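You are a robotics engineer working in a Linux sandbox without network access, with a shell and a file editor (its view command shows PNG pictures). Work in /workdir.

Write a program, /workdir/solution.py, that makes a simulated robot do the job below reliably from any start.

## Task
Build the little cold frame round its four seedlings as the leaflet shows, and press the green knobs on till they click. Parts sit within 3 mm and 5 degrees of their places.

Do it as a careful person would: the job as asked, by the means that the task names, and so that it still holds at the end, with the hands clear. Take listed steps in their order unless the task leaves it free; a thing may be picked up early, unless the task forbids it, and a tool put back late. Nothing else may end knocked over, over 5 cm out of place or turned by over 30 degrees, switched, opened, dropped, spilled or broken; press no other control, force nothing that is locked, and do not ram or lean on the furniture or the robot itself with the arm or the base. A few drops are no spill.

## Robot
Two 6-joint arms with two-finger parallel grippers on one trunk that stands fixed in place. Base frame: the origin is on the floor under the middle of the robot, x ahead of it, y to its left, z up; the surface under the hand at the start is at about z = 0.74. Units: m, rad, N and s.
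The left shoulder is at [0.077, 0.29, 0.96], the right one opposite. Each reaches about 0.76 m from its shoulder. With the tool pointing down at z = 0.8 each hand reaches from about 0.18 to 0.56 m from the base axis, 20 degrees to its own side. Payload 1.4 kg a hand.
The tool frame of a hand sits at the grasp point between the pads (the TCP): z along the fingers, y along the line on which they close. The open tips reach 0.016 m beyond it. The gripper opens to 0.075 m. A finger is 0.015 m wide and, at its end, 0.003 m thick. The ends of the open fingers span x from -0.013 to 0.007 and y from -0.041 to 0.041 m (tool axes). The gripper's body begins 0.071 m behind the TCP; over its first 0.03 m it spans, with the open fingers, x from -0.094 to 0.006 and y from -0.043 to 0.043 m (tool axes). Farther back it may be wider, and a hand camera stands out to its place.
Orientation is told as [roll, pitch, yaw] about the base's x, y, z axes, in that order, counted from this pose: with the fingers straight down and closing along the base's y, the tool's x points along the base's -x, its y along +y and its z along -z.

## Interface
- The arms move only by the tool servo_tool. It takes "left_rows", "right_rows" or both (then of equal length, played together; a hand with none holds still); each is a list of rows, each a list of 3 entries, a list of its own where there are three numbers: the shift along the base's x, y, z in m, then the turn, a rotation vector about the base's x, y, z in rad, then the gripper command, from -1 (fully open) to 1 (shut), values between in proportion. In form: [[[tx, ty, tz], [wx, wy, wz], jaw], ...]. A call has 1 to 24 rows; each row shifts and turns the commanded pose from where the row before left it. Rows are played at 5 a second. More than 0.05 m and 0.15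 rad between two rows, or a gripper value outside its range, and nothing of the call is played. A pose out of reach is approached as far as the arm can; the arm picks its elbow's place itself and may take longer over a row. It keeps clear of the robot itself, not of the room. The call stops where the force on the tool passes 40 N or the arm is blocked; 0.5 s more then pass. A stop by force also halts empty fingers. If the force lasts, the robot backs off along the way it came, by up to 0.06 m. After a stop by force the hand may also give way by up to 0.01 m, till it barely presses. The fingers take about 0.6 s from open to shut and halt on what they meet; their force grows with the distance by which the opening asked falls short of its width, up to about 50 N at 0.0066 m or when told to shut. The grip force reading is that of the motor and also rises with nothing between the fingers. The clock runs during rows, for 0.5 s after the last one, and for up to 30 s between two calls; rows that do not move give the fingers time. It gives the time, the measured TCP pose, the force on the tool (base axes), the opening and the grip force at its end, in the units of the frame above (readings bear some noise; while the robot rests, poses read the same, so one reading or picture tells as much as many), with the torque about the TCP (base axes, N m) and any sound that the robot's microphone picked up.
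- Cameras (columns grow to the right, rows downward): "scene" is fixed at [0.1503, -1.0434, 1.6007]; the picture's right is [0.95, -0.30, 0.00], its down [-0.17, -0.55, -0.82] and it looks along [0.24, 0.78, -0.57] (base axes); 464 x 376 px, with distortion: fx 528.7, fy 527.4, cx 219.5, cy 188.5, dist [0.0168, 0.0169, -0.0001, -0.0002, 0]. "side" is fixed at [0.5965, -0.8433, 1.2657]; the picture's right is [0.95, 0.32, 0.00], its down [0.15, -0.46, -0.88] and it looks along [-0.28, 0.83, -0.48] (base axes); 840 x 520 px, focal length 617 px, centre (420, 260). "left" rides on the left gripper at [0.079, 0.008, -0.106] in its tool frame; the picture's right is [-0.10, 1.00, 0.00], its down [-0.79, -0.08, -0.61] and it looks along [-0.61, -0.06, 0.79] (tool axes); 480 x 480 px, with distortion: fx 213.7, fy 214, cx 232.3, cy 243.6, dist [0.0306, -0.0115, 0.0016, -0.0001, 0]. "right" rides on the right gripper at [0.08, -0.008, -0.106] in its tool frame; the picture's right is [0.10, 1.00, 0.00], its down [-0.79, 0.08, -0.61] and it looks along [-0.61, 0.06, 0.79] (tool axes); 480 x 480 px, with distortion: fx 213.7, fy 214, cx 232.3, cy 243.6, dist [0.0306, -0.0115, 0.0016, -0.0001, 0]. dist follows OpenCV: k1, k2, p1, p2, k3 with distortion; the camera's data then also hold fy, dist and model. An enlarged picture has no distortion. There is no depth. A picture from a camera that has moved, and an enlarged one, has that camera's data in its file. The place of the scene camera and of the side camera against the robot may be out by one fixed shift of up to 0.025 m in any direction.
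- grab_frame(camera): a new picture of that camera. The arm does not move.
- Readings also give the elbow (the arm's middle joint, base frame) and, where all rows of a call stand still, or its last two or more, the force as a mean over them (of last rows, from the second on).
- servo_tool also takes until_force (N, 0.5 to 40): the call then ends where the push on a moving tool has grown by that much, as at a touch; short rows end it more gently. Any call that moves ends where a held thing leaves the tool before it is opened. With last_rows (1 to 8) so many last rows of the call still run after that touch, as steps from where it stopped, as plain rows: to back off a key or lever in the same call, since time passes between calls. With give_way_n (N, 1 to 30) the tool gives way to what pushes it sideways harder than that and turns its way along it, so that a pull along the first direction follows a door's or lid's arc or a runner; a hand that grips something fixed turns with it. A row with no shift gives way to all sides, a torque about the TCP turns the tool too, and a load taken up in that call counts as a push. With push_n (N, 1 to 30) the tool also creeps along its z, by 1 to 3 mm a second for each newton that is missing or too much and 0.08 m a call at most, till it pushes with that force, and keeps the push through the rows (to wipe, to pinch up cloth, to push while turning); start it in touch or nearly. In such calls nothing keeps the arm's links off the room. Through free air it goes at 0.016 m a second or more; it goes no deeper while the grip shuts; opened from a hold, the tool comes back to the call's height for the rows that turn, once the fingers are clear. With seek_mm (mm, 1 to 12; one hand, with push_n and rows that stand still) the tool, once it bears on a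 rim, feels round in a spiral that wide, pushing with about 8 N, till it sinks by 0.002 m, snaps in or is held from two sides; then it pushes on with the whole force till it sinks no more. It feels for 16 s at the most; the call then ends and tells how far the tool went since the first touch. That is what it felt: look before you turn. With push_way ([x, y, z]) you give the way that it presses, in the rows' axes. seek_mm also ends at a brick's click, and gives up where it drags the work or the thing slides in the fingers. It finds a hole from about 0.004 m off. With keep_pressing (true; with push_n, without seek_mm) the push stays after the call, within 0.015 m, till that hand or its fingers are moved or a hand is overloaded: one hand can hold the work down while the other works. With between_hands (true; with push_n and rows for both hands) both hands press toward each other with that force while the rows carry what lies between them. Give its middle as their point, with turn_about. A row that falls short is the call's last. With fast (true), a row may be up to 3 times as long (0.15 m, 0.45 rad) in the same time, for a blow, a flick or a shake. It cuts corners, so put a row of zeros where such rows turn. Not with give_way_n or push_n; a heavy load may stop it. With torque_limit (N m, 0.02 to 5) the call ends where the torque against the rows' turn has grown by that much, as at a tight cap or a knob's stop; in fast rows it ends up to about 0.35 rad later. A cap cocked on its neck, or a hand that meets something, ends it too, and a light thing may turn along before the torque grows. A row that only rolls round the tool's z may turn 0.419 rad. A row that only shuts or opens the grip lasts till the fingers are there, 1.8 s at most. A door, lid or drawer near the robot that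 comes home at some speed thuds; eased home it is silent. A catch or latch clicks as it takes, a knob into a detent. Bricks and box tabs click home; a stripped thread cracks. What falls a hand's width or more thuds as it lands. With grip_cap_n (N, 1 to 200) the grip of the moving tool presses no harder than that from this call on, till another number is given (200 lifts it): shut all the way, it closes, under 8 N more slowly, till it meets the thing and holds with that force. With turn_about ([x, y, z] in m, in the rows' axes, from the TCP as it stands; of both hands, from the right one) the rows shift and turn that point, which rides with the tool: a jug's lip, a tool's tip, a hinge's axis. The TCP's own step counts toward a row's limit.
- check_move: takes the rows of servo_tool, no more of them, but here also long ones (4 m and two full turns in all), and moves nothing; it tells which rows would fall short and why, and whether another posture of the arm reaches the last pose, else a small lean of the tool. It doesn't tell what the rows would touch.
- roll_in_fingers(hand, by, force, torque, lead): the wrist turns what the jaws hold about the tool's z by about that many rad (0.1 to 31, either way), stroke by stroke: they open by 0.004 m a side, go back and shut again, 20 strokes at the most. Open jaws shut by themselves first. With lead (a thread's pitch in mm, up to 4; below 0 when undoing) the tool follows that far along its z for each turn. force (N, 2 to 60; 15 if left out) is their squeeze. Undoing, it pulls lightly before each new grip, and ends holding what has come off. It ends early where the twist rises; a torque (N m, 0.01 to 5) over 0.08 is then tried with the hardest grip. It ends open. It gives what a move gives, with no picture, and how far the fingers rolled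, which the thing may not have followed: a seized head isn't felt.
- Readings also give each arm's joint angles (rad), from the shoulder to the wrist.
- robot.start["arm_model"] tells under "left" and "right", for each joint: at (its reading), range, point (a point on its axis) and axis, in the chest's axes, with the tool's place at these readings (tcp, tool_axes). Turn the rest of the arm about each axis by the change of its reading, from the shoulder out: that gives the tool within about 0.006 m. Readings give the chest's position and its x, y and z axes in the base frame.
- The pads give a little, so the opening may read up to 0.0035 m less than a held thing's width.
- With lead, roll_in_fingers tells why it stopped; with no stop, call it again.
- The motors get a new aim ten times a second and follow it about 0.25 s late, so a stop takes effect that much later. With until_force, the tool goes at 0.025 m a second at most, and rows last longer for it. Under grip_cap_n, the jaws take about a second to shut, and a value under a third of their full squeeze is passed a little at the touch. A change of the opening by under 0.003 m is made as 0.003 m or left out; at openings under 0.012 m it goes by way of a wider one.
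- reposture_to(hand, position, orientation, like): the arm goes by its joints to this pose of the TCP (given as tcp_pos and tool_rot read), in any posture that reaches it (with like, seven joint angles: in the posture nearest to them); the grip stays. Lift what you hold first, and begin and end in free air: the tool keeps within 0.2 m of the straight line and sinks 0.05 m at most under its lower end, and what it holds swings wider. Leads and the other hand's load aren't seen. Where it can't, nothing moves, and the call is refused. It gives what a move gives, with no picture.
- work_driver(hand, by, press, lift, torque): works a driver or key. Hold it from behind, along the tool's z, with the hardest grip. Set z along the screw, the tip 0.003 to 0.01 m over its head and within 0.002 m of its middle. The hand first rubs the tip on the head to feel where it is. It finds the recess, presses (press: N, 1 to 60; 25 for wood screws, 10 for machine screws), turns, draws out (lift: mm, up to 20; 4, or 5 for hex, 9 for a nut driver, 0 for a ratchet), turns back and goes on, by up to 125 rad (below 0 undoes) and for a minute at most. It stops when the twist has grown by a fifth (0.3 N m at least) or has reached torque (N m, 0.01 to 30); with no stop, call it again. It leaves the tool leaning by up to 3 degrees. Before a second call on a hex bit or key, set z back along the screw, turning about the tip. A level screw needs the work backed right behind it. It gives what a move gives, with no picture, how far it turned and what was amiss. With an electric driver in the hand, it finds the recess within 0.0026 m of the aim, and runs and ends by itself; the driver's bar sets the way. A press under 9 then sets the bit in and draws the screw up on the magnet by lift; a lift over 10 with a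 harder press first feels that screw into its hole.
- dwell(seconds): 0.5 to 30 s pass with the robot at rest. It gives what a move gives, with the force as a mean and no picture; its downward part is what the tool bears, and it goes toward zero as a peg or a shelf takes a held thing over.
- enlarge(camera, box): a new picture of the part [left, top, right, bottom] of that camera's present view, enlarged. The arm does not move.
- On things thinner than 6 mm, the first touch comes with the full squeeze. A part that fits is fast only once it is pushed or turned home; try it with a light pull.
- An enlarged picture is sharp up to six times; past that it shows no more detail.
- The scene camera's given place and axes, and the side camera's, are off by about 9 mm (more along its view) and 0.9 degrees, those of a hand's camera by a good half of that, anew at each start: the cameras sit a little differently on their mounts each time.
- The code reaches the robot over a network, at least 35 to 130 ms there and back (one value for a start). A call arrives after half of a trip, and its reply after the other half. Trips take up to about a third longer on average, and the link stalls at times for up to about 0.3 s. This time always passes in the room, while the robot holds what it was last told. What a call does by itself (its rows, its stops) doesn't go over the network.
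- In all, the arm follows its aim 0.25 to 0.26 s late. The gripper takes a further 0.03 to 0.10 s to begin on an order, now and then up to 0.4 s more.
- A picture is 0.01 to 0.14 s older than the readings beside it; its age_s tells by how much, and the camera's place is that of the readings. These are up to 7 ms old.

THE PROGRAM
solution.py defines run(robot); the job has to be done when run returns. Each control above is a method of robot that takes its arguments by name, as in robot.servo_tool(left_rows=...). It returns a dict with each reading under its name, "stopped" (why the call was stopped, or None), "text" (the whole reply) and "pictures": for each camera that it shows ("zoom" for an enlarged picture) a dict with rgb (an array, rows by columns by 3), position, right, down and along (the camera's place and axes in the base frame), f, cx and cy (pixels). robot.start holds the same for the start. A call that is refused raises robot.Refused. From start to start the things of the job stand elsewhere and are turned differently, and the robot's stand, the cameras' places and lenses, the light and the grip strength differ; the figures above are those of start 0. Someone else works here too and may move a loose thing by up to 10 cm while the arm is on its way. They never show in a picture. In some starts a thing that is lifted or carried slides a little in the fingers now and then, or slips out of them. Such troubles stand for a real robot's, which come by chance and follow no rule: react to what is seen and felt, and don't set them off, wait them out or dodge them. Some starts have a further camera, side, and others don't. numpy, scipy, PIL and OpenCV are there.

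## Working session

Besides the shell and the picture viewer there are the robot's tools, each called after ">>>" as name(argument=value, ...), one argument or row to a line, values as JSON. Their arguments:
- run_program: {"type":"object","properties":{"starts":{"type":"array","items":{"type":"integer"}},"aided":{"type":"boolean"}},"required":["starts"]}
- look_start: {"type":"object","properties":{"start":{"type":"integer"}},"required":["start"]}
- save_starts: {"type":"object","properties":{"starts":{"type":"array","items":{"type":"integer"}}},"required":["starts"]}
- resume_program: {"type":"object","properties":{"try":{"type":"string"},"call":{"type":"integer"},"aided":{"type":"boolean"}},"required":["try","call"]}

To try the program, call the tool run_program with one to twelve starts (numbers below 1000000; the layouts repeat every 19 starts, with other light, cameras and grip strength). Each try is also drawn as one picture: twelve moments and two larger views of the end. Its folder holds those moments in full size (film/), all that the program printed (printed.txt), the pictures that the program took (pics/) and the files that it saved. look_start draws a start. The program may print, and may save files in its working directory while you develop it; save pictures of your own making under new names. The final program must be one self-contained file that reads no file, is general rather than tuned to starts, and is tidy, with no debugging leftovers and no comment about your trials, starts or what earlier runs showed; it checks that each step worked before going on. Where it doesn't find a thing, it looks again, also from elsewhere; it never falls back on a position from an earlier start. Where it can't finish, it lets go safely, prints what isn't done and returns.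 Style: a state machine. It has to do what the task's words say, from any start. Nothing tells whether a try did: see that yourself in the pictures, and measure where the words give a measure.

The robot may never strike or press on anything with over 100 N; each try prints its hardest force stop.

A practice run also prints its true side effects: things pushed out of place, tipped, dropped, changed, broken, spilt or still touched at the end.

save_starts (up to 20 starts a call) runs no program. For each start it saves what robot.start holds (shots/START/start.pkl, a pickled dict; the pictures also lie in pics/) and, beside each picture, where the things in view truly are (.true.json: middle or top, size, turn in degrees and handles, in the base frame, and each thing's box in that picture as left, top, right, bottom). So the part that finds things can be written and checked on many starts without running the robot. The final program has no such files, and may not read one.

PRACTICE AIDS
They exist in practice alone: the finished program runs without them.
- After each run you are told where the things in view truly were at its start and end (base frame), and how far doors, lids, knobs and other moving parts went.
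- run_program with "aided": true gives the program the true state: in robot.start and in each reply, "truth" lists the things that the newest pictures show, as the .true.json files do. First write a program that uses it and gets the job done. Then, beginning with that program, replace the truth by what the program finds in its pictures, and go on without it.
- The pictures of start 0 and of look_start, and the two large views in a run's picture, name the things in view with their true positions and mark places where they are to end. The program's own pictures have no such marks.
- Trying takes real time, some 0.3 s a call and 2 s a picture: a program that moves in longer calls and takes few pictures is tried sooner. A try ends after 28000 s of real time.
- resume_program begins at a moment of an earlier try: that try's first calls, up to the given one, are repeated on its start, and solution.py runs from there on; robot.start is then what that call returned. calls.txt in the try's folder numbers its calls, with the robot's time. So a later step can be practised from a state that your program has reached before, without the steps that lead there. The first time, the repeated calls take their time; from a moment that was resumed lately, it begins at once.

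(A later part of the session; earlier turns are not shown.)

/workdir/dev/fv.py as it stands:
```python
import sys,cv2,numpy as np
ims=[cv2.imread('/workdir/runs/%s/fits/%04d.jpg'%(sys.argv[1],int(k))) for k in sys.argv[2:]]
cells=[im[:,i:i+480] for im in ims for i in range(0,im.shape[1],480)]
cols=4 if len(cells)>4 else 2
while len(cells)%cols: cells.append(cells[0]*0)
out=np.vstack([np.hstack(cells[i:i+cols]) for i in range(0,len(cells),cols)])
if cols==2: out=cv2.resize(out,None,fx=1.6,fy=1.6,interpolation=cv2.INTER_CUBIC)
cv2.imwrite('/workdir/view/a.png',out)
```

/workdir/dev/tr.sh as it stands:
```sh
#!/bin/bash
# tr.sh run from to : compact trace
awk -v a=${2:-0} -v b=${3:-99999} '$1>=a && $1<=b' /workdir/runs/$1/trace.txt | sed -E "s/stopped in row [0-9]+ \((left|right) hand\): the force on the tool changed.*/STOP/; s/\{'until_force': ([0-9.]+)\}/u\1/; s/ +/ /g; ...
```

>>> resume_program(
  try="021_start24",
  call=69,
)

```text
start 24: the program ran to its end; ended at 483 s after 315 calls; force stops 0; side effects: none; picture: runs/024_start24/film.png
truly, at the start (base frame, m): frame base middle [0.44, -0.03, 0.751], turned -90.0 degrees; potted seedling middle [0.284, -0.124, 0.776], turned -68.0 degrees; potted seedling middle [0.322, -0.463, 0.776], turned 125.0 degrees; potted seedling middle [0.575, -0.082, 0.776], turned -176.0 degrees; potted seedling middle [0.563, -0.484, 0.776], turned 11.0 degrees; corner post middle [0.549, -0.187, 0.814], turned 177.0 degrees; corner post middle [0.546, -0.243, 0.814], turned 87.0 degrees; corner post middle [0.543, -0.299, 0.814], turned 177.0 degrees; corner post middle [0.54, -0.355, 0.814], turned 87.0 degrees; short pane middle [0.491, 0.2, 0.791], turned -54.0 degrees; short pane middle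 [0.523, 0.223, 0.791], turned -54.0 degrees; long pane middle [0.555, 0.247, 0.791], turned -54.0 degrees; long pane middle [0.588, 0.27, 0.791], turned -54.0 degrees; top frame middle [0.325, 0.225, 0.748], turned -90.0 degrees; frame lid middle [0.314, -0.225, 0.755], turned -119.0 degrees; frame lid middle [0.441, -0.247, 0.755], turned 173.0 degrees
truly, at the end (base frame, m): frame base middle [0.44, -0.03, 0.751], turned -90.0 degrees; potted seedling middle [0.47, 0.012, 0.788], turned -23.0 degrees; potted seedling middle [0.409, 0.011, 0.788], turned 130.0 degrees; potted seedling middle [0.41, -0.072, 0.788], turned 169.0 degrees; potted seedling middle [0.469, -0.072, 0.788], turned 56.0 degrees; corner post middle [0.549, -0.187, 0.814], turned 177.0 degrees; corner post middle [0.546, -0.243, 0.814], turned 87.0 degrees; corner post middle [0.543, -0.299, 0.814], turned 177.0 degrees; corner post middle [0.54, -0.355, 0.814], turned 87.0 degrees; short pane middle [0.491, 0.2, 0.791], turned -54.0 degrees; short pane middle [0.523, 0.223, 0.791], turned -54.0 degrees; long pane middle [0.555, 0.247, 0.791], turned -54.0 degrees; long pane middle [0.588, 0.27, 0.791], turned -54.0 degrees; top frame middle [0.325, 0.225, 0.748], turned -90.0 degrees; frame lid middle [0.314, -0.225, 0.755], turned -119.0 degrees; frame lid middle [0.441, -0.247, 0.755], turned 173.0 degrees
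209 grasp trouble: the pot is not where it should be
256 carry trouble: the right arm was stopped on its way: stopped in row 6 (right hand): the held thing left the tool; the commanded pose is now the measured one
done {'pot': 4, 'post': 0, 'short pane': 0, 'long pane': 0, 'frame': 0, 'knob': 0, 'lid': 0} real 363 cpu 37
```

```bash
cd /workdir; W=170 bash dev/tr.sh 024_start24 | grep -v ' rows u12' | cut -c1-190 | head -150
```

```text
69 STATE recover
70 r 1 rows {} at [303.2, -35.7, 830.4] F [-0.5, -0.6, 0.0] w 38.1 g 0.0 
71 STATE choose
71 STATE survey
93 JUMP 1 find_again base [0.55] 2.0/0.0 [421.88 -26.31 762. ] [0. 0. 1.]
93 JUMP 2 find_again post rack [0.45] 11.9/1.1 [ 526.91 -265.26 741.94] [0. 0. 1.]
93 JUMP 3 find_again pane rack [0.48] 18.4/1.1 [517.1 238.2 740.1] [0. 0. 1.]
95 fit 4 check_rack post rack [0.81] post 12.0/1.0
95 fit 5 check_rack post rack [0.81] post 0.0/0.0
95 fit 6 check_rack post [0.89] post 0.4/0.1
95 fit 7 check_rack post [0.93] post 0.2/0.1
95 fit 8 check_rack post [0.84] post 0.3/0.4
95 fit 9 check_rack post [0.93] post 0.7/0.2
97 fit 10 check_rack pane rack [0.53] pane 16.6/1.0
97 fit 11 check_rack pane rack [0.53] pane 0.0/0.0
97 fit 12 check_rack short pane [0.55] short 0.4/0.2
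97 fit 13 check_rack short pane [0.6] short 0.2/0.1
97 fit 14 check_rack long pane [0.63] long 0.1/0.2
97 fit 15 check_rack long pane [0.57] long 0.3/0.5
101 JUMP 16 examine knob [0.86] 962.1/82.2 [599.13 -15.66 739.83] [0. 0. 1.]
105 JUMP 17 examine knob [0.34] 799.3/31.6 [274.36 -78.23 748.85] [ 0.62 -0.78 0.12]
109 JUMP 18 examine knob [0.84] 781.3/3.6 [246.02 -16.21 739.4 ] [0. 0. 1.]
109 STATE choose
109 STATE grasp left knob [445.37 116.32 740. ] to [270. 60. 740.] tilt 30
111 fit 19 sight knob [0.49] hand 2.1/0.2 knob 2.4/0.1
115 fit 20 sight knob [0.51] hand 2.0/0.4 knob 1.0/0.0
116 l 1 rows {'grip_cap_n': 200} at [465.6, 103.3, 774.9] F [-0.6, 0.3, 0.8] w 19.9 g 58.0 
117 STATE carry
118 fit 21 carry knob [0.52] knob 1.0/2.7
120 STATE insert
121 fit 22 measure knob [0.48] knob 0.4/1.5
121 JUMP 23 measure knob [0.56] 3.0/9.2 [270.25 63.52 810.18] [-0.05 -0.18 0.98]
121 off [ 0.25 3.52 70.18] [10.65 -2.64 0.25] miss 3.5
122 l 6 rows u10 at [292.1, 44.8, 778.9] F [-0.3, 0.5, 0.2] w 19.9 g 58.1 
123 l 1 rows u10 at [292.2, 43.3, 778.2] F [-0.1, 0.0, 0.2] w 19.9 g 58.3 
124 l 1 rows u10 at [292.8, 43.8, 776.9] F [-0.5, -1.0, 0.6] w 19.9 g 57.7 
125 fit 24 measure knob [0.52] knob 3.0/3.7
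125 off [-0.86 -2.82 2.86] [-3.68 1.12 -0.21] miss 3.0
126 l 1 rows u10 at [292.9, 43.0, 776.6] F [0.1, -0.2, -1.3] w 19.9 g 58.1 
127 l 1 rows u10 at [294.5, 43.2, 778.0] F [1.1, -1.0, -0.8] w 19.9 g 58.3 
128 l 1 rows u10 at [293.1, 45.2, 777.4] F [-1.3, -1.4, -1.5] w 19.9 g 58.4 
129 l 1 rows u10 at [292.6, 44.7, 777.2] F [-0.3, 0.0, 0.8] w 19.9 g 57.9 
130 fit 25 measure knob [0.52] knob 1.1/0.6
130 off [-0.45 -0.31 2.55] [-0.25 0.42 -0.06] miss 0.5
131 l 1 rows u8 at [292.2, 42.6, 773.3] F [-1.4, 1.8, 4.9] w 19.6 g 58.2 
132 fit 26 measure knob [0.63] knob 0.8/1.3
132 off [-1.13 -2.18 -1.01] [-0.36 1.79 -0.27] miss 2.5
132 STATE release
133 l 1 rows {} at [291.9, 43.1, 772.3] F [0.0, -0.2, 1.1] w 27.7 g 0.1 
134 STATE verify
135 fit 27 measure knob [0.75] hand 0.6/0.0 knob 0.5/0.4
135 off [ 0.09 -0.28 -0.35] [-0.12 0.33 -0. ] miss 0.3
135 STATE choose
135 STATE grasp right knob [594.5 -19.63 740. ] to [ 420. -360. 740.] tilt 40
137 fit 28 sight knob [0.18] hand 1.1/0.1 knob 6.4/0.1
137 JUMP 29 sight knob [0.56] 7.4/0.6 [603.99 -17.65 740.17] [-0. -0. 1.]
142 fit 30 sight knob [0.66] hand 3.1/0.2 knob 0.6/0.0
147 fit 31 sight knob [0.59] hand 3.5/0.2 knob 0.5/0.0
148 r 1 rows {'grip_cap_n': 200} at [617.9, -8.2, 780.9] F [-1.7, -0.7, 0.5] w 19.9 g 57.7 
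149 STATE carry
150 fit 32 carry knob [0.64] knob 0.6/0.6
151 STATE insert
152 fit 33 measure knob [0.63] knob 2.0/0.8
152 off [-2.14 -1.62 68.49] [-0.27 -0.5 -0.46] miss 2.7
153 r 4 rows u10 at [436.4, -354.0, 776.1] F [0.4, 1.0, 1.3] w 19.9 g 58.3 
154 r 1 rows u10 at [435.6, -353.5, 775.0] F [-1.7, 0.5, 0.3] w 19.9 g 57.7 
155 r 1 rows u10 at [434.5, -354.5, 774.2] F [-0.7, 0.8, 0.6] w 19.9 g 58.1 
156 r 1 rows u10 at [436.2, -353.2, 774.1] F [-1.6, -1.0, 0.7] w 19.9 g 58.0 
157 fit 34 measure knob [0.62] knob 0.1/1.0
157 off [1.73 1.11 3.34] [-0.87 -0.31 0.15] miss 2.1
158 r 1 rows u10 at [435.8, -355.0, 773.7] F [-0.8, 0.2, -0.2] w 19.9 g 58.0 
159 r 1 rows u10 at [433.6, -355.7, 773.1] F [-0.2, -0.1, -0.4] w 19.9 g 57.9 
160 r 1 rows u10 at [434.2, -355.4, 772.9] F [1.1, 1.0, -0.5] w 19.9 g 58.1 
161 r 1 rows u10 at [435.4, -355.2, 773.5] F [0.3, -0.1, -0.7] w 19.9 g 57.9 
162 fit 35 measure knob [0.66] knob 0.1/0.4
162 off [ 0.42 -0.52 2.88] [-0.34 -0.13 -0.02] miss 0.7
163 r 1 rows u8 at [435.4, -354.6, 769.5] F [-0.9, 0.8, 4.1] w 19.9 g 58.2 
164 fit 36 measure knob [0.67] knob 0.0/0.4
164 off [ 0.63 -0.19 -1.39] [-0.25 0.16 0.05] miss 0.7
164 STATE release
165 r 1 rows {} at [435.7, -354.8, 769.1] F [-0.4, -0.3, 1.9] w 27.7 g 0.0 
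166 STATE verify
167 fit 37 measure knob [0.75] hand 1.1/0.1 knob 1.0/0.2
167 off [ 0.43 -0.43 -0.81] [-0.09 0.14 -0. ] miss 0.6
167 STATE choose
167 STATE grasp left pot [ 265.35 -122.32 740. ] to [451. 16. 752.] tilt 20
169 fit 38 sight pot [0.75] hand 0.8/0.4 pot 1.7/0.3
174 fit 39 sight pot [0.73] hand 2.1/0.3 pot 1.1/0.0
177 fit 40 sight pot [0.76] hand 1.9/0.1 pot 1.0/0.0
178 l 1 rows {'grip_cap_n': 10} at [271.0, -149.9, 800.0] F [0.2, 0.0, 0.2] w 44.2 g 12.0 
179 STATE carry
180 fit 41 carry pot [0.79] pot 1.8/1.7
182 STATE insert
184 fit 42 measure pot [0.73 0.95] base 1.9/0.0 hand 2.1/0.2 hand 1.2/0.2 pot 0.4/0.5
184 off [ 1.37 -1.42 85.91] [ 0.14 0.14 -0.23] miss 2.0
185 l 4 rows u10 at [468.5, -3.7, 818.3] F [0.2, -0.2, -0.1] w 44.2 g 11.8 
186 l 1 rows u10 at [467.5, -4.4, 815.7] F [-0.1, 0.4, -1.0] w 44.2 g 12.3 
187 l 1 rows u10 at [470.3, -8.2, 819.6] F [-2.1, 1.1, -0.2] w 44.2 g 11.8 
188 l 1 rows u10 at [468.1, -7.0, 818.0] F [0.4, -0.7, -0.1] w 44.2 g 11.4 
190 fit 43 measure pot [0.63 0.92] base 1.4/0.0 hand 2.3/0.3 hand 1.3/0.0 pot 0.3/0.2
190 off [ 1.72 -0.85 10.88] [0.1 0.24 0.15] miss 1.9
191 l 1 rows u10 at [466.4, -5.8, 818.1] F [1.3, -1.6, -0.6] w 44.2 g 12.3 
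192 l 1 rows u10 at [464.4, -4.4, 818.1] F [2.1, -1.5, -2.3] w 44.2 g 12.4 
193 l 1 rows u10 at [466.9, -5.9, 820.5] F [-1.2, 0.6, -0.7] w 44.2 g 12.0 
194 l 1 rows u10 at [466.1, -6.2, 819.7] F [1.0, -0.5, -1.0] w 44.2 g 12.1 
196 fit 44 measure pot [0.65 0.9 ] base 0.6/0.0 hand 1.1/0.3 hand 0.7/0.1 pot 0.0/0.1
196 off [-0.06 0.18 12. ] [ 0.13 -0.13 -0.12] miss 0.2
197 l 1 rows u8 at [466.6, -5.5, 813.4] F [-1.0, 0.7, 0.2] w 44.2 g 12.2 
198 l 1 rows u8 at [466.1, -5.2, 806.4] F [-0.4, 1.3, 7.9] w 44.2 g 11.9 
200 fit 45 measure pot [0.82 0.94] base 0.5/0.1 hand 2.8/0.2 hand 0.7/0.1 pot 0.8/0.4
200 off [ 0.16 -0.26 0.18] [-0.03 0.05 -0.14] miss 0.3
200 STATE release
201 l 1 rows {} at [465.6, -4.8, 804.0] F [-1.6, 1.1, 0.6] w 52.4 g 0.0 
202 STATE verify
204 fit 46 measure pot [0.87 0.94] base 0.1/0.0 hand 0.6/0.1 hand 0.1/0.0 pot 0.3/0.1
204 off [ 0.15 -0.21 0.16] [-0.06 0.09 0. ] miss 0.3
204 STATE choose
204 STATE grasp right pot [ 306.39 -464.54 740. ] to [388. 15. 752.] tilt 20
206 fit 47 sight pot [0.08] hand 1.7/0.4 pot 7.2/0.1
209 fit 48 sight pot [0.06] hand 1.4/0.1 hand 3.1/0.5 pot 6.2/0.1
209 JUMP 49 sight pot [0.06] 4.5/0.1 [ 312.59 -470.29 740.18] [-0. 0. 1.]
209 TROUBLE the pot is not where it should be
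209 STATE recover
210 r 1 rows {} at [313.2, -476.6, 847.8] F [1.1, -0.4, -0.2] w 61.9 g 0.0 
211 STATE choose
211 STATE survey
237 JUMP 50 find_again base [0.55] 2.6/0.3 [421.11 -27.78 762. ] [0. 0. 1.]
237 JUMP 51 find_again post rack [0.42] 10.8/0.5 [ 527.88 -266.09 742.17] [0. 0. 1.]
237 JUMP 52 find_again pane rack [0.47] 15.9/0.5 [517.65 236.84 740.76] [0. 0. 1.]
239 fit 53 check_rack post rack [0.81] post 11.6/0.5
239 fit 54 check_rack post rack [0.81] post 0.0/0.0
239 fit 55 check_rack post [0.91] post 0.3/0.1
239 fit 56 check_rack post [0.93] post 0.1/0.1
239 fit 57 check_rack post [0.84] post 0.2/0.2
239 fit 58 check_rack post [0.92] post 0.1/0.1
241 fit 59 check_rack pane rack [0.51] pane 15.3/0.6
241 fit 60 check_rack pane rack [0.53] pane 0.0/0.0
241 fit 61 check_rack short pane [0.55] short 0.3/0.2
241 fit 62 check_rack short pane [0.58] short 0.2/0.1
241 fit 63 check_rack long pane [0.62] long 0.1/0.1
241 fit 64 check_rack long pane [0.56] long 0.3/0.1
245 JUMP 65 examine pot [0.77] 938.3/0.7 [ 260.46 -514.47 740.31] [0. 0. 1.]
245 STATE choose
245 STATE grasp right pot [ 260.46 -514.47 740.31] to [391. 14. 752.] tilt 10
247 fit 66 sight pot [0.85] hand 1.2/0.4 pot 0.9/0.2
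251 fit 67 sight pot [0.8] hand 1.9/0.7 pot 0.5/0.0
252 r 1 rows {'grip_cap_n': 10} at [267.6, -529.8, 788.5] F [0.4, -0.2, 1.4] w 44.8 g 7.2 
253 STATE carry
254 fit 68 carry pot [0.75] pot 0.4/0.2
256 r 15 rows {} at [424.0, -361.1, 869.8] F [-1.9, -0.3, 0.1] w 15.4 g 0.1 stopped in row 6 (right hand): the held thing left the tool; the commanded 
```

View /workdir/runs/024_start24/film.png

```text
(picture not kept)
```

```bash
cd /workdir; W=170 bash dev/tr.sh 024_start24 254 320 | grep -v ' rows u12' | cut -c1-190 | head -60; python dev/fv.py 024_start24 16 17 18
```

```text
254 fit 68 carry pot [0.75] pot 0.4/0.2
256 r 15 rows {} at [424.0, -361.1, 869.8] F [-1.9, -0.3, 0.1] w 15.4 g 0.1 stopped in row 6 (right hand): the held thing left the tool; the commanded 
256 TROUBLE the right arm was stopped on its way: stopped in row 6 (right hand): the held thing left the tool; the commanded pose is now the measured one
256 STATE recover
257 r 1 rows {} at [423.6, -361.3, 869.7] F [-0.3, 0.5, -0.1] w 62.2 g 0.0 
258 STATE choose
258 STATE survey
289 JUMP 69 find_again base [0.5] 1.2/0.1 [421.62 -26.67 762. ] [0. 0. 1.]
289 JUMP 70 find_again post rack [0.5] 12.1/0.8 [ 526.86 -269.97 743.11] [0. 0. 1.]
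289 JUMP 71 find_again pane rack [0.5] 16.2/1.1 [516.9 238.5 740.15] [0. 0. 1.]
291 fit 72 check_rack post rack [0.81] post 11.4/0.8
291 fit 73 check_rack post rack [0.81] post 0.0/0.0
291 fit 74 check_rack post [0.9] post 0.2/0.0
291 fit 75 check_rack post [0.93] post 0.1/0.0
291 fit 76 check_rack post [0.85] post 0.1/0.2
291 fit 77 check_rack post [0.93] post 0.1/0.1
293 fit 78 check_rack pane rack [0.53] pane 17.3/0.9
293 fit 79 check_rack pane rack [0.55] pane 0.1/0.0
293 fit 80 check_rack short pane [0.55] short 0.2/0.2
293 fit 81 check_rack short pane [0.57] short 0.1/0.3
293 fit 82 check_rack long pane [0.62] long 0.4/0.2
293 fit 83 check_rack long pane [0.54] long 0.4/0.3
297 JUMP 84 examine pot [0.71] 941.1/0.9 [ 317.04 -478.91 738.9 ] [0. 0. 1.]
297 STATE choose
297 STATE grasp right pot [ 317.04 -478.91 738.9 ] to [391. 15. 752.] tilt 30
299 fit 85 sight pot [0.71] hand 2.6/0.7 pot 1.2/0.2
304 fit 86 sight pot [0.78] hand 3.7/0.7 pot 0.9/0.1
305 r 1 rows {'grip_cap_n': 10} at [325.5, -492.7, 788.2] F [-0.2, 0.4, -0.2] w 44.5 g 10.5 
306 STATE carry
307 fit 87 carry pot [0.64] pot 0.8/1.5
309 STATE insert
311 fit 88 measure pot [0.67 0.92] base 1.2/0.2 hand 1.8/0.2 hand 2.5/0.5 pot 2.3/2.2
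311 off [-0.24 -0.55 84.32] [-1.35 -1.76 1.36] miss 0.6
312 r 4 rows u10 at [406.2, 27.7, 817.7] F [-0.1, 0.4, 0.5] w 44.2 g 9.3 
313 r 1 rows u10 at [405.2, 26.1, 815.7] F [0.7, 0.8, -0.5] w 44.2 g 9.3 
314 r 1 rows u10 at [404.9, 25.2, 815.3] F [0.3, 1.0, 0.0] w 44.2 g 9.2 
315 r 1 rows u10 at [405.8, 27.9, 817.7] F [-1.3, -0.6, -1.6] w 44.2 g 9.4 
317 fit 89 measure pot [0.67 0.95] base 0.4/0.0 hand 0.7/0.2 hand 0.9/0.5 pot 0.2/0.2
317 off [ 1.72 0.52 12.6 ] [-0.18 -0.18 -0.52] miss 1.8
318 r 1 rows u10 at [404.1, 26.6, 817.7] F [-0.5, -0.1, -0.3] w 44.2 g 8.9 
319 r 1 rows u10 at [404.3, 26.4, 817.8] F [0.4, 0.6, -1.4] w 44.2 g 9.4 
320 r 1 rows u10 at [405.2, 27.8, 820.1] F [-1.6, -1.7, -0.8] w 44.2 g 9.5 
```

View /workdir/view/a.png

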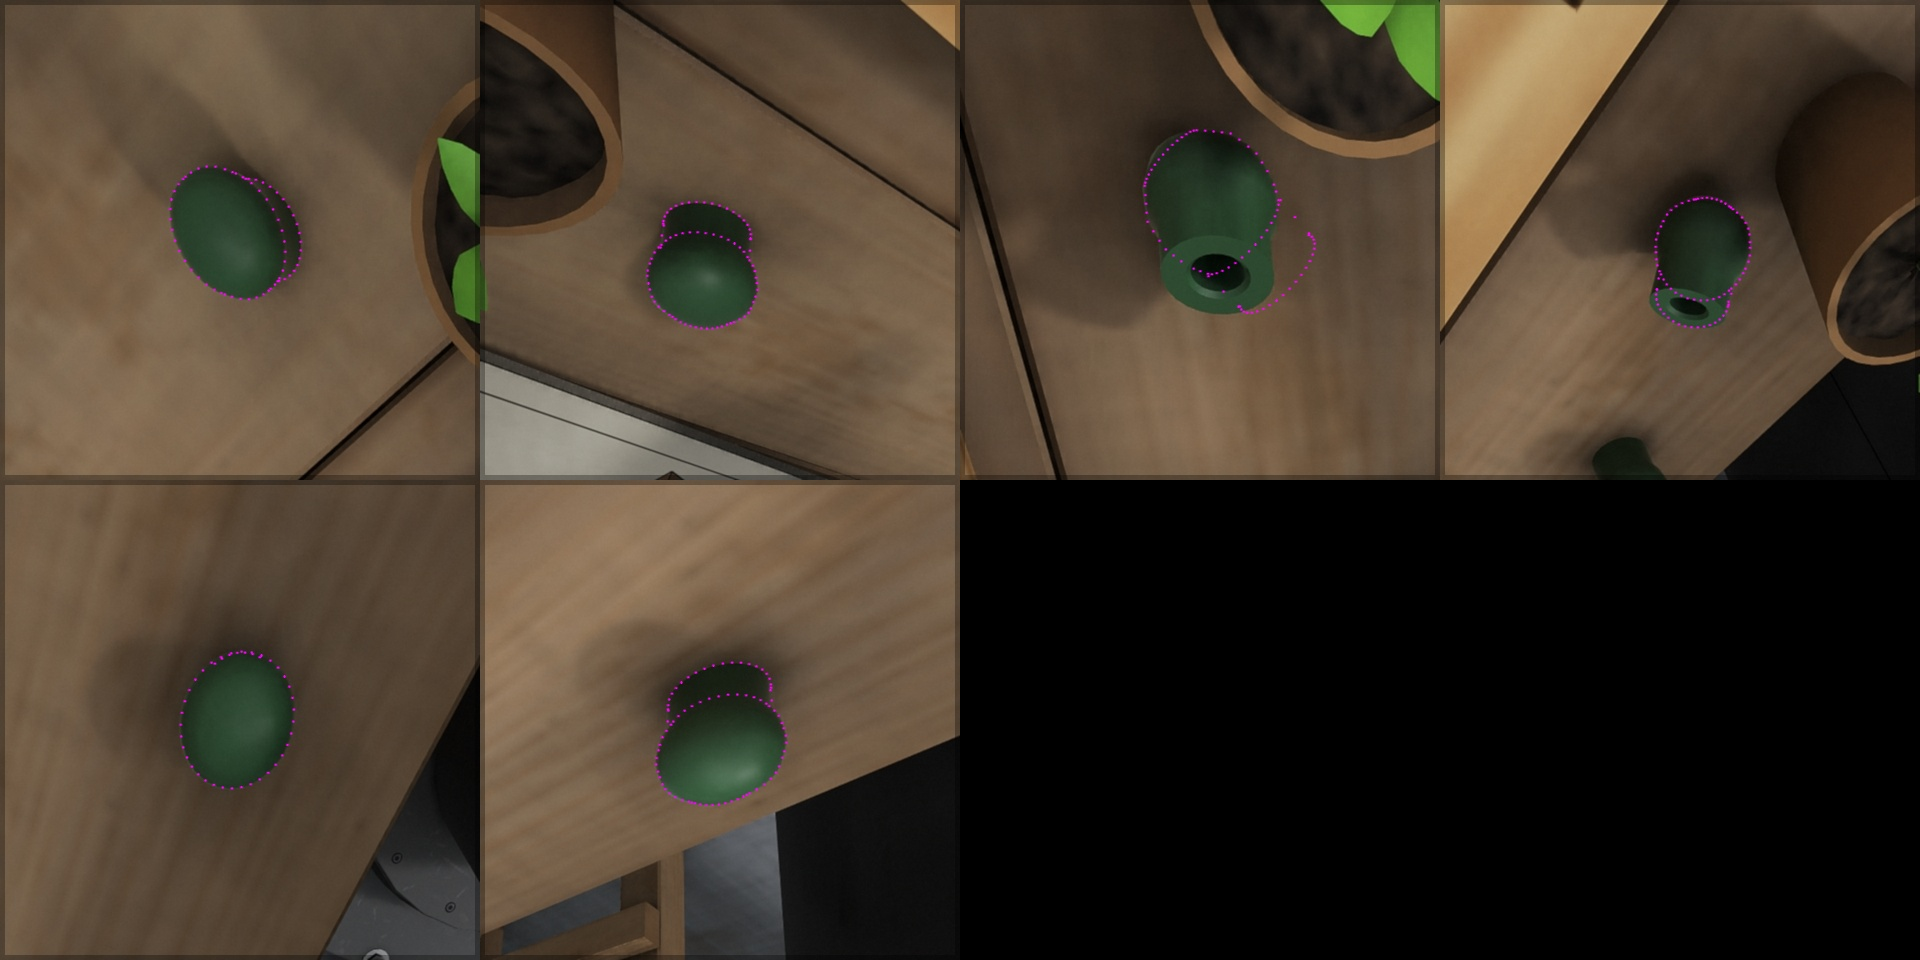

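```bash
cd /workdir; cat src/c_vision.py
```

```text
from b_shapes import *

# ----------------------------------------------------------------------------
# Vision: a colour search finds things, an edge fit measures them.
# ----------------------------------------------------------------------------

WORK_AREA = (0.18, 0.84), (-0.6, 0.68)
CELL = 4 * MM


def camera_pose(picture):
    pose = shift(*picture['position'])
    pose[:3, :3] = Rotation.from_matrix(np.transpose([picture[k] for k in ('right', 'down', 'along')])).as_matrix()
    return pose


def project(picture, pose, points):
    """Pixels and depths of points in the world, for a camera at the pose."""
    seen = carry(inverse(pose), points)
    depth = np.maximum(seen[..., 2], 0.005)
    return seen[..., :2] / depth[..., None] * picture['f'] + (picture['cx'], picture['cy']), depth


def lookup(image, pixels):
    flat = pixels.reshape(len(pixels), -1, 2).astype(np.float32)
    values = cv2.remap(image, flat, None, cv2.INTER_LINEAR, borderMode=cv2.BORDER_REPLICATE)
    return values.reshape(pixels.shape[:-1] + image.shape[2:])


def ramp(values, low, high):
    return np.clip((values - low) / (high - low), 0, 1)


class View(Node):
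    """A picture, its camera's pose, and the part of it that the robot's solids (screens) leave clear."""

    def __init__(self, picture, mount, hand=None, screens=(), table_colour=None):
        super().__init__(mount, hand)
        self.picture, self.table_colour = picture, table_colour
        self.rgb = picture['rgb'].astype(np.float32)
        self.maps = None
        self.clear = np.zeros(self.rgb.shape[:2], np.float32)
        self.clear[3:-3, 3:-3] = 1
        for corners in screens:
            pixels, depth = self.project(corners)
            if depth.max() > 0.02:
                cv2.fillConvexPoly(self.clear, cv2.convexHull(pixels.astype(np.int32)), 0)
        self.clear = cv2.erode(self.clear, np.ones((5, 5), np.uint8))

    def project(self, points):
        return project(self.picture, self.pose, points)

    def colours(self):
        """Warmth, greenness and brightness."""
        red, green, blue = np.moveaxis(np.log(cv2.GaussianBlur(self.rgb, (0, 0), 0.9) + 6), 2, 0)
        return np.dstack([red - blue, green - (red + blue) / 2, (red + green + blue) / 3])

    def measure_table(self):
        pixels = self.project(grid(np.arange(0.25, 0.7, 0.01), np.arange(-0.45, 0.5, 0.01), [TABLE]))[0]
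        colours = lookup(self.colours(), pixels)[lookup(self.clear, pixels) > 0.5]
        wood = colours[colours[:, 0] > np.percentile(colours[:, 0], 70) - 0.15]
        self.table_colour = np.median(wood, 0)

    def colour_map(self, name):
        if self.maps is None:
            warm, green, light = np.moveaxis(self.colours() - self.table_colour.astype(np.float32), 2, 0)
            cold, plant = ramp(warm, -0.1, -0.3), ramp(green, 0.13, 0.25)
            self.maps = {'pale': cold * (1 - plant) * ramp(light, -0.8, -0.4), 'dark': ramp(light, -0.25, -0.6),
                         'pine': ramp(green, 0.02, 0.055) * ramp(warm, -0.3, -0.12) * ramp(light, -0.4, -0.1) * (1 - plant),
                         'knob': plant * ramp(warm, -0.2, -0.4), 'leaf': plant * ramp(warm, -0.4, -0.2)}
        return self.maps[name]


def search(shape, views, level=TABLE, count=4, rest=STANDING):
    """Poses of rest at which the shape's colour marks match the views, the best first, with their scores."""
    marks = [(name, weight, carry(rest, points).round(3)) for name, weight, points in shape.marks]
    pad = int(max(norm(points[:, :2]).max() for _, _, points in marks) / CELL) + 2
    xs, ys = [np.arange(low - pad * CELL, high + pad * CELL, CELL) for low, high in WORK_AREA]
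    plane = np.dstack([*np.meshgrid(xs, ys, indexing='ij'), np.zeros((len(xs), len(ys)))])
    layers = {}
    for name, z in {(name, z) for name, _, points in marks for z in points[:, 2]}:
        total, weight = 0.0, 1e-3
        for view in views:
            pixels, depth = view.project(plane + (0, 0, level + z))
            trust = lookup(view.clear, pixels) * (0.4 / np.maximum(depth, 0.2)).astype(np.float32)
            total, weight = total + trust * lookup(view.colour_map(name), pixels), weight + trust
        layers[name, z] = total / weight
    yaws = np.arange(0, (shape.symmetry or DEG) if rest is STANDING else 2 * np.pi, 6 * DEG)
    scores = np.zeros((len(yaws), len(xs) - 2 * pad, len(ys) - 2 * pad), np.float32)
    for score, yaw in zip(scores, yaws):
        for name, weight, points in marks:
            for (i, j), z in zip(np.round(carry(turn('z', yaw), points)[:, :2] / CELL).astype(int) + pad, points[:, 2]):
                score += layers[name, z][i:i + score.shape[0], j:j + score.shape[1]] * (weight / len(points))
    scores /= sum(weight for _, weight, _ in marks if weight > 0)
    found, apart = [], int(min(shape.radius, 0.04) / CELL) + 1
    for _ in range(count):
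        k, i, j = np.unravel_index(scores.argmax(), scores.shape)
        found.append((shift(xs[i + pad], ys[j + pad], level) @ turn('z', yaws[k]) @ rest, float(scores[k, i, j])))
        scores[:, max(i - apart, 0):i + apart, max(j - apart, 0):j + apart] = -1
    return found


def spread(x=0.0, y=0.0, z=0.0, roll=0.0, pitch=0.0, yaw=0.0, about=None):
    """How far a pose may be off (mm and degrees), along and about the axes of a frame in the thing."""
    sizes = np.array([x * MM, y * MM, z * MM, roll * DEG, pitch * DEG, yaw * DEG])
    axes, pivot = (np.eye(3), np.zeros(3)) if about is None else (about[:3, :3], about[:3, 3])
    columns = np.block([[axes, np.cross(pivot, axes.T).T], [np.zeros((3, 3)), axes]])
    return (columns * sizes)[:, sizes > 0]


def edges_toward(thing, eye):
    """The thing's edge samples that it doesn't hide from the eye itself."""
    eye = carry(inverse(thing.pose), eye[None])[0]
    edges = thing.shape.edges_from(eye)
    return edges[~thing.shape.opaque.hides(edges[:, :3], eye, -0.25 * MM)]


def visible_edges(thing, view, others):
    """The thing's edge samples that nothing hides in the view."""
    eye = view.pose[:3, 3]
    edges = edges_toward(thing, eye)
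    places = carry(thing.pose, edges[:, :3])
    shown = lookup(view.clear, view.project(places)[0]) > 0.5
    rays = unit(places - eye)
    for other in others:
        centre = other.middle() - eye
        near = shown & (norm(np.cross(rays, centre)) < other.shape.radius + 0.002)
        if other is not thing and near.any():
            shown[near] = ~other.hides(places[near] - 0.002 * rays[near], eye)
    return edges[shown]


class Probe:
    """The edges that a view shows across a thing's edge samples, and how a change of pose moves the samples."""

    def __init__(self, thing, view, edges):
        local = inverse(view.pose) @ thing.pose
        points, along = carry(local, edges[:, :3]), edges[:, 3:6] @ local[:3, :3].T
        depth, focal = np.maximum(points[:, 2:], 0.005), view.picture['f']
        flat = points[:, :2] / depth
        self.tangent = unit(along[:, :2] - flat * along[:, 2:])
        self.normal = self.tangent[:, ::-1] * (1, -1)
        self.pixels = flat * focal + (view.picture['cx'], view.picture['cy'])
        self.pull = np.hstack([self.normal, -(self.normal * flat).sum(1, keepdims=True)]) * focal / depth
        self.thing, self.view, self.points, self.tints = thing, view, points, edges[:, 6:]

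    def jacobian(self, node):
        local = inverse(node.pose) @ self.view.pose
        pull = self.pull @ local[:3, :3].T * (self.thing.rides_on(node) - self.view.rides_on(node))
        return np.hstack([pull, np.cross(carry(local, self.points), pull)])

    def scan(self, half):
        """Offsets (pixels) of the edges within half a width, and their strengths from 0 to 1."""
        offsets = np.arange(-half - 1, half + 1.01, 0.5)
        across = self.pixels[:, None] + offsets[:, None] * self.normal[:, None]
        profile = sum(lookup(self.view.rgb, across + k * self.tangent[:, None]) for k in (-1.5, -0.5, 0.5, 1.5)) / 4
        slope = profile[:, 2:] - profile[:, :-2]
        size = norm(slope) * (np.einsum('nkc,nc->nk', slope, self.tints) >= 0)
        size = cv2.GaussianBlur(size, (5, 1), 1.0)
        before, middle, after = size[:, :-2], size[:, 1:-1], size[:, 2:]
        peak = (middle > before) & (middle >= after)
        exact = offsets[2:-2] + peak * 0.25 * (before - after) / np.minimum(before - 2 * middle + after, -1e-6)
        contrast = middle / (profile[:, 2:-2].mean(2) + 40)
        return exact, peak * ramp(contrast, 0.015, 0.1)


def attract(jacobian, trust, offsets, strengths, start, steps, widths):
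    """Draws each of the trial steps toward the nearest edges. Gives the best one, and how well each sample lies on an edge."""
    rows, middle = np.arange(len(jacobian)), (offsets.shape[1] - 1) / 2
    pairs = (jacobian[:, :, None] * jacobian[:, None]).reshape(len(rows), -1)
    for width in widths:
        bell = np.exp(-0.5 * (np.arange(-int(6 * width), int(6 * width) + 1) / (2 * width)) ** 2)[None]
        pull, aim = [cv2.filter2D(table, -1, bell, borderType=cv2.BORDER_CONSTANT)
                     for table in (strengths.astype(float), strengths * offsets)]
        for _ in range(3):
            bins = np.round(2 * steps @ jacobian.T + middle).astype(int).clip(0, offsets.shape[1] - 1)
            support = pull[rows, bins].clip(1e-6, None)
            weights = support / (support + 0.3) * trust / (0.35 * width) ** 2
            normal = (weights @ pairs).reshape(len(steps), len(start), -1) + np.eye(len(start))
            slope = (weights * aim[rows, bins] / support) @ jacobian - start
            steps = np.linalg.solve(normal, slope[..., None])[..., 0]
    best = (support.clip(0, 1) @ trust - 0.08 * norm(steps + start) ** 2).argmax()
    return steps[best], support[best].clip(0, 1)


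def fit(freedoms, things, views, others=()):
    """Moves nodes within their freedoms till the things' edges match the views. Gives each thing's matching share."""
    owners = np.repeat(range(len(freedoms)), [freedom.shape[1] for freedom in freedoms.values()])
    amounts, random = np.zeros(len(owners)), np.random.default_rng(0)
    for boldness, count in ((1.0, 100), (0.2, 20), (0.0, 1)):
        seen = [(thing, view, visible_edges(thing, view, others)) for thing in things for view in views]
        probes = [Probe(*sighting) for sighting in seen if len(sighting[2]) >= 8]
        if not probes:
            return np.zeros(len(things))
        jacobian = np.block([[probe.jacobian(node) @ freedom for node, freedom in freedoms.items()] for probe in probes])
        sizes = np.array([len(probe.pixels) for probe in probes])
        doubt = min(boldness * np.percentile(norm(jacobian), 80), 25.0)
        offsets, strengths = [np.vstack(part) for part in zip(*[probe.scan(int(2.5 * doubt) + 4) for probe in probes])]
        trust, step = np.repeat(20 / np.maximum(sizes, 60), sizes), 0 * amounts
        widths = np.geomspace(max(doubt / 4, 1.0), 1.0 if boldness else 0.7, 3)
        for owner in range(len(freedoms) if boldness else 1):
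            steps = np.where(owners == owner, random.normal(0, 1.1 * boldness, (count, len(owners))), step)
            steps[0] = step
            step, support = attract(jacobian, trust, offsets, strengths, amounts, steps, widths)
        for owner, (node, freedom) in enumerate(freedoms.items()):
            node.offset = node.offset @ twist(freedom @ step[owners == owner])
        amounts += step
    sampled = np.repeat([things.index(probe.thing) for probe in probes], sizes)
    return np.bincount(sampled, support, len(things)) / np.bincount(sampled, None, len(things)).clip(40, None)


def best_fit(node, starts, freedoms, things, views, others, handicap=0.0):
    """Fits with the node at each of the offsets and keeps the best match. The first start has the handicap for it."""
    known, trials = {other: other.offset for other in [node, *freedoms]}, []
    for start in starts:
        for other, offset in {**known, node: start}.items():
            other.offset = offset
        shares = fit(freedoms, things, views, others)
        trials.append((shares[0] + shares[1:].max(initial=0) - handicap * bool(trials), shares, [other.offset for other in known]))
    _, shares, offsets = max(trials, key=lambda trial: trial[0])
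    for other, offset in zip(known, offsets):
        other.offset = offset
    return shares


def groove_signs(post, view, others):
    """For each side of the post: above 0 where the view shows a dark groove, below 0 where it shows none."""
    signs, eye = np.zeros(4), view.pose[:3, 3]
    for side, (spots, axis) in itertools.product(range(4), ((grid([11], [0], range(15, 90, 10)), 0),
                                                             (grid((8, 9, 10), [0], [POST_HEIGHT]), 2))):
        pose = post.pose @ turn('z', side * 90 * DEG)
        points = carry(pose, np.vstack([spots + (0, y, 0) for y in (0, -7, 7)]) * MM)
        rays, pixels = unit(eye - points), view.project(points)[0]
        shown = (rays @ pose[:3, axis] > 0.3) & (lookup(view.clear, pixels) > 0.5)
        for other in others:
            shown &= ~other.hides(points + 0.003 * rays, eye)
        shown = shown.reshape(3, -1).all(0)
        middle, *flanks = np.log(lookup(view.rgb, pixels).sum(1) + 10).reshape(3, -1)
        if shown.sum() > 1:
            signs[side] += np.clip(np.median((np.min(flanks, 0) - middle)[shown]) / 0.3 - 1, -1, 1)
    return signs
```

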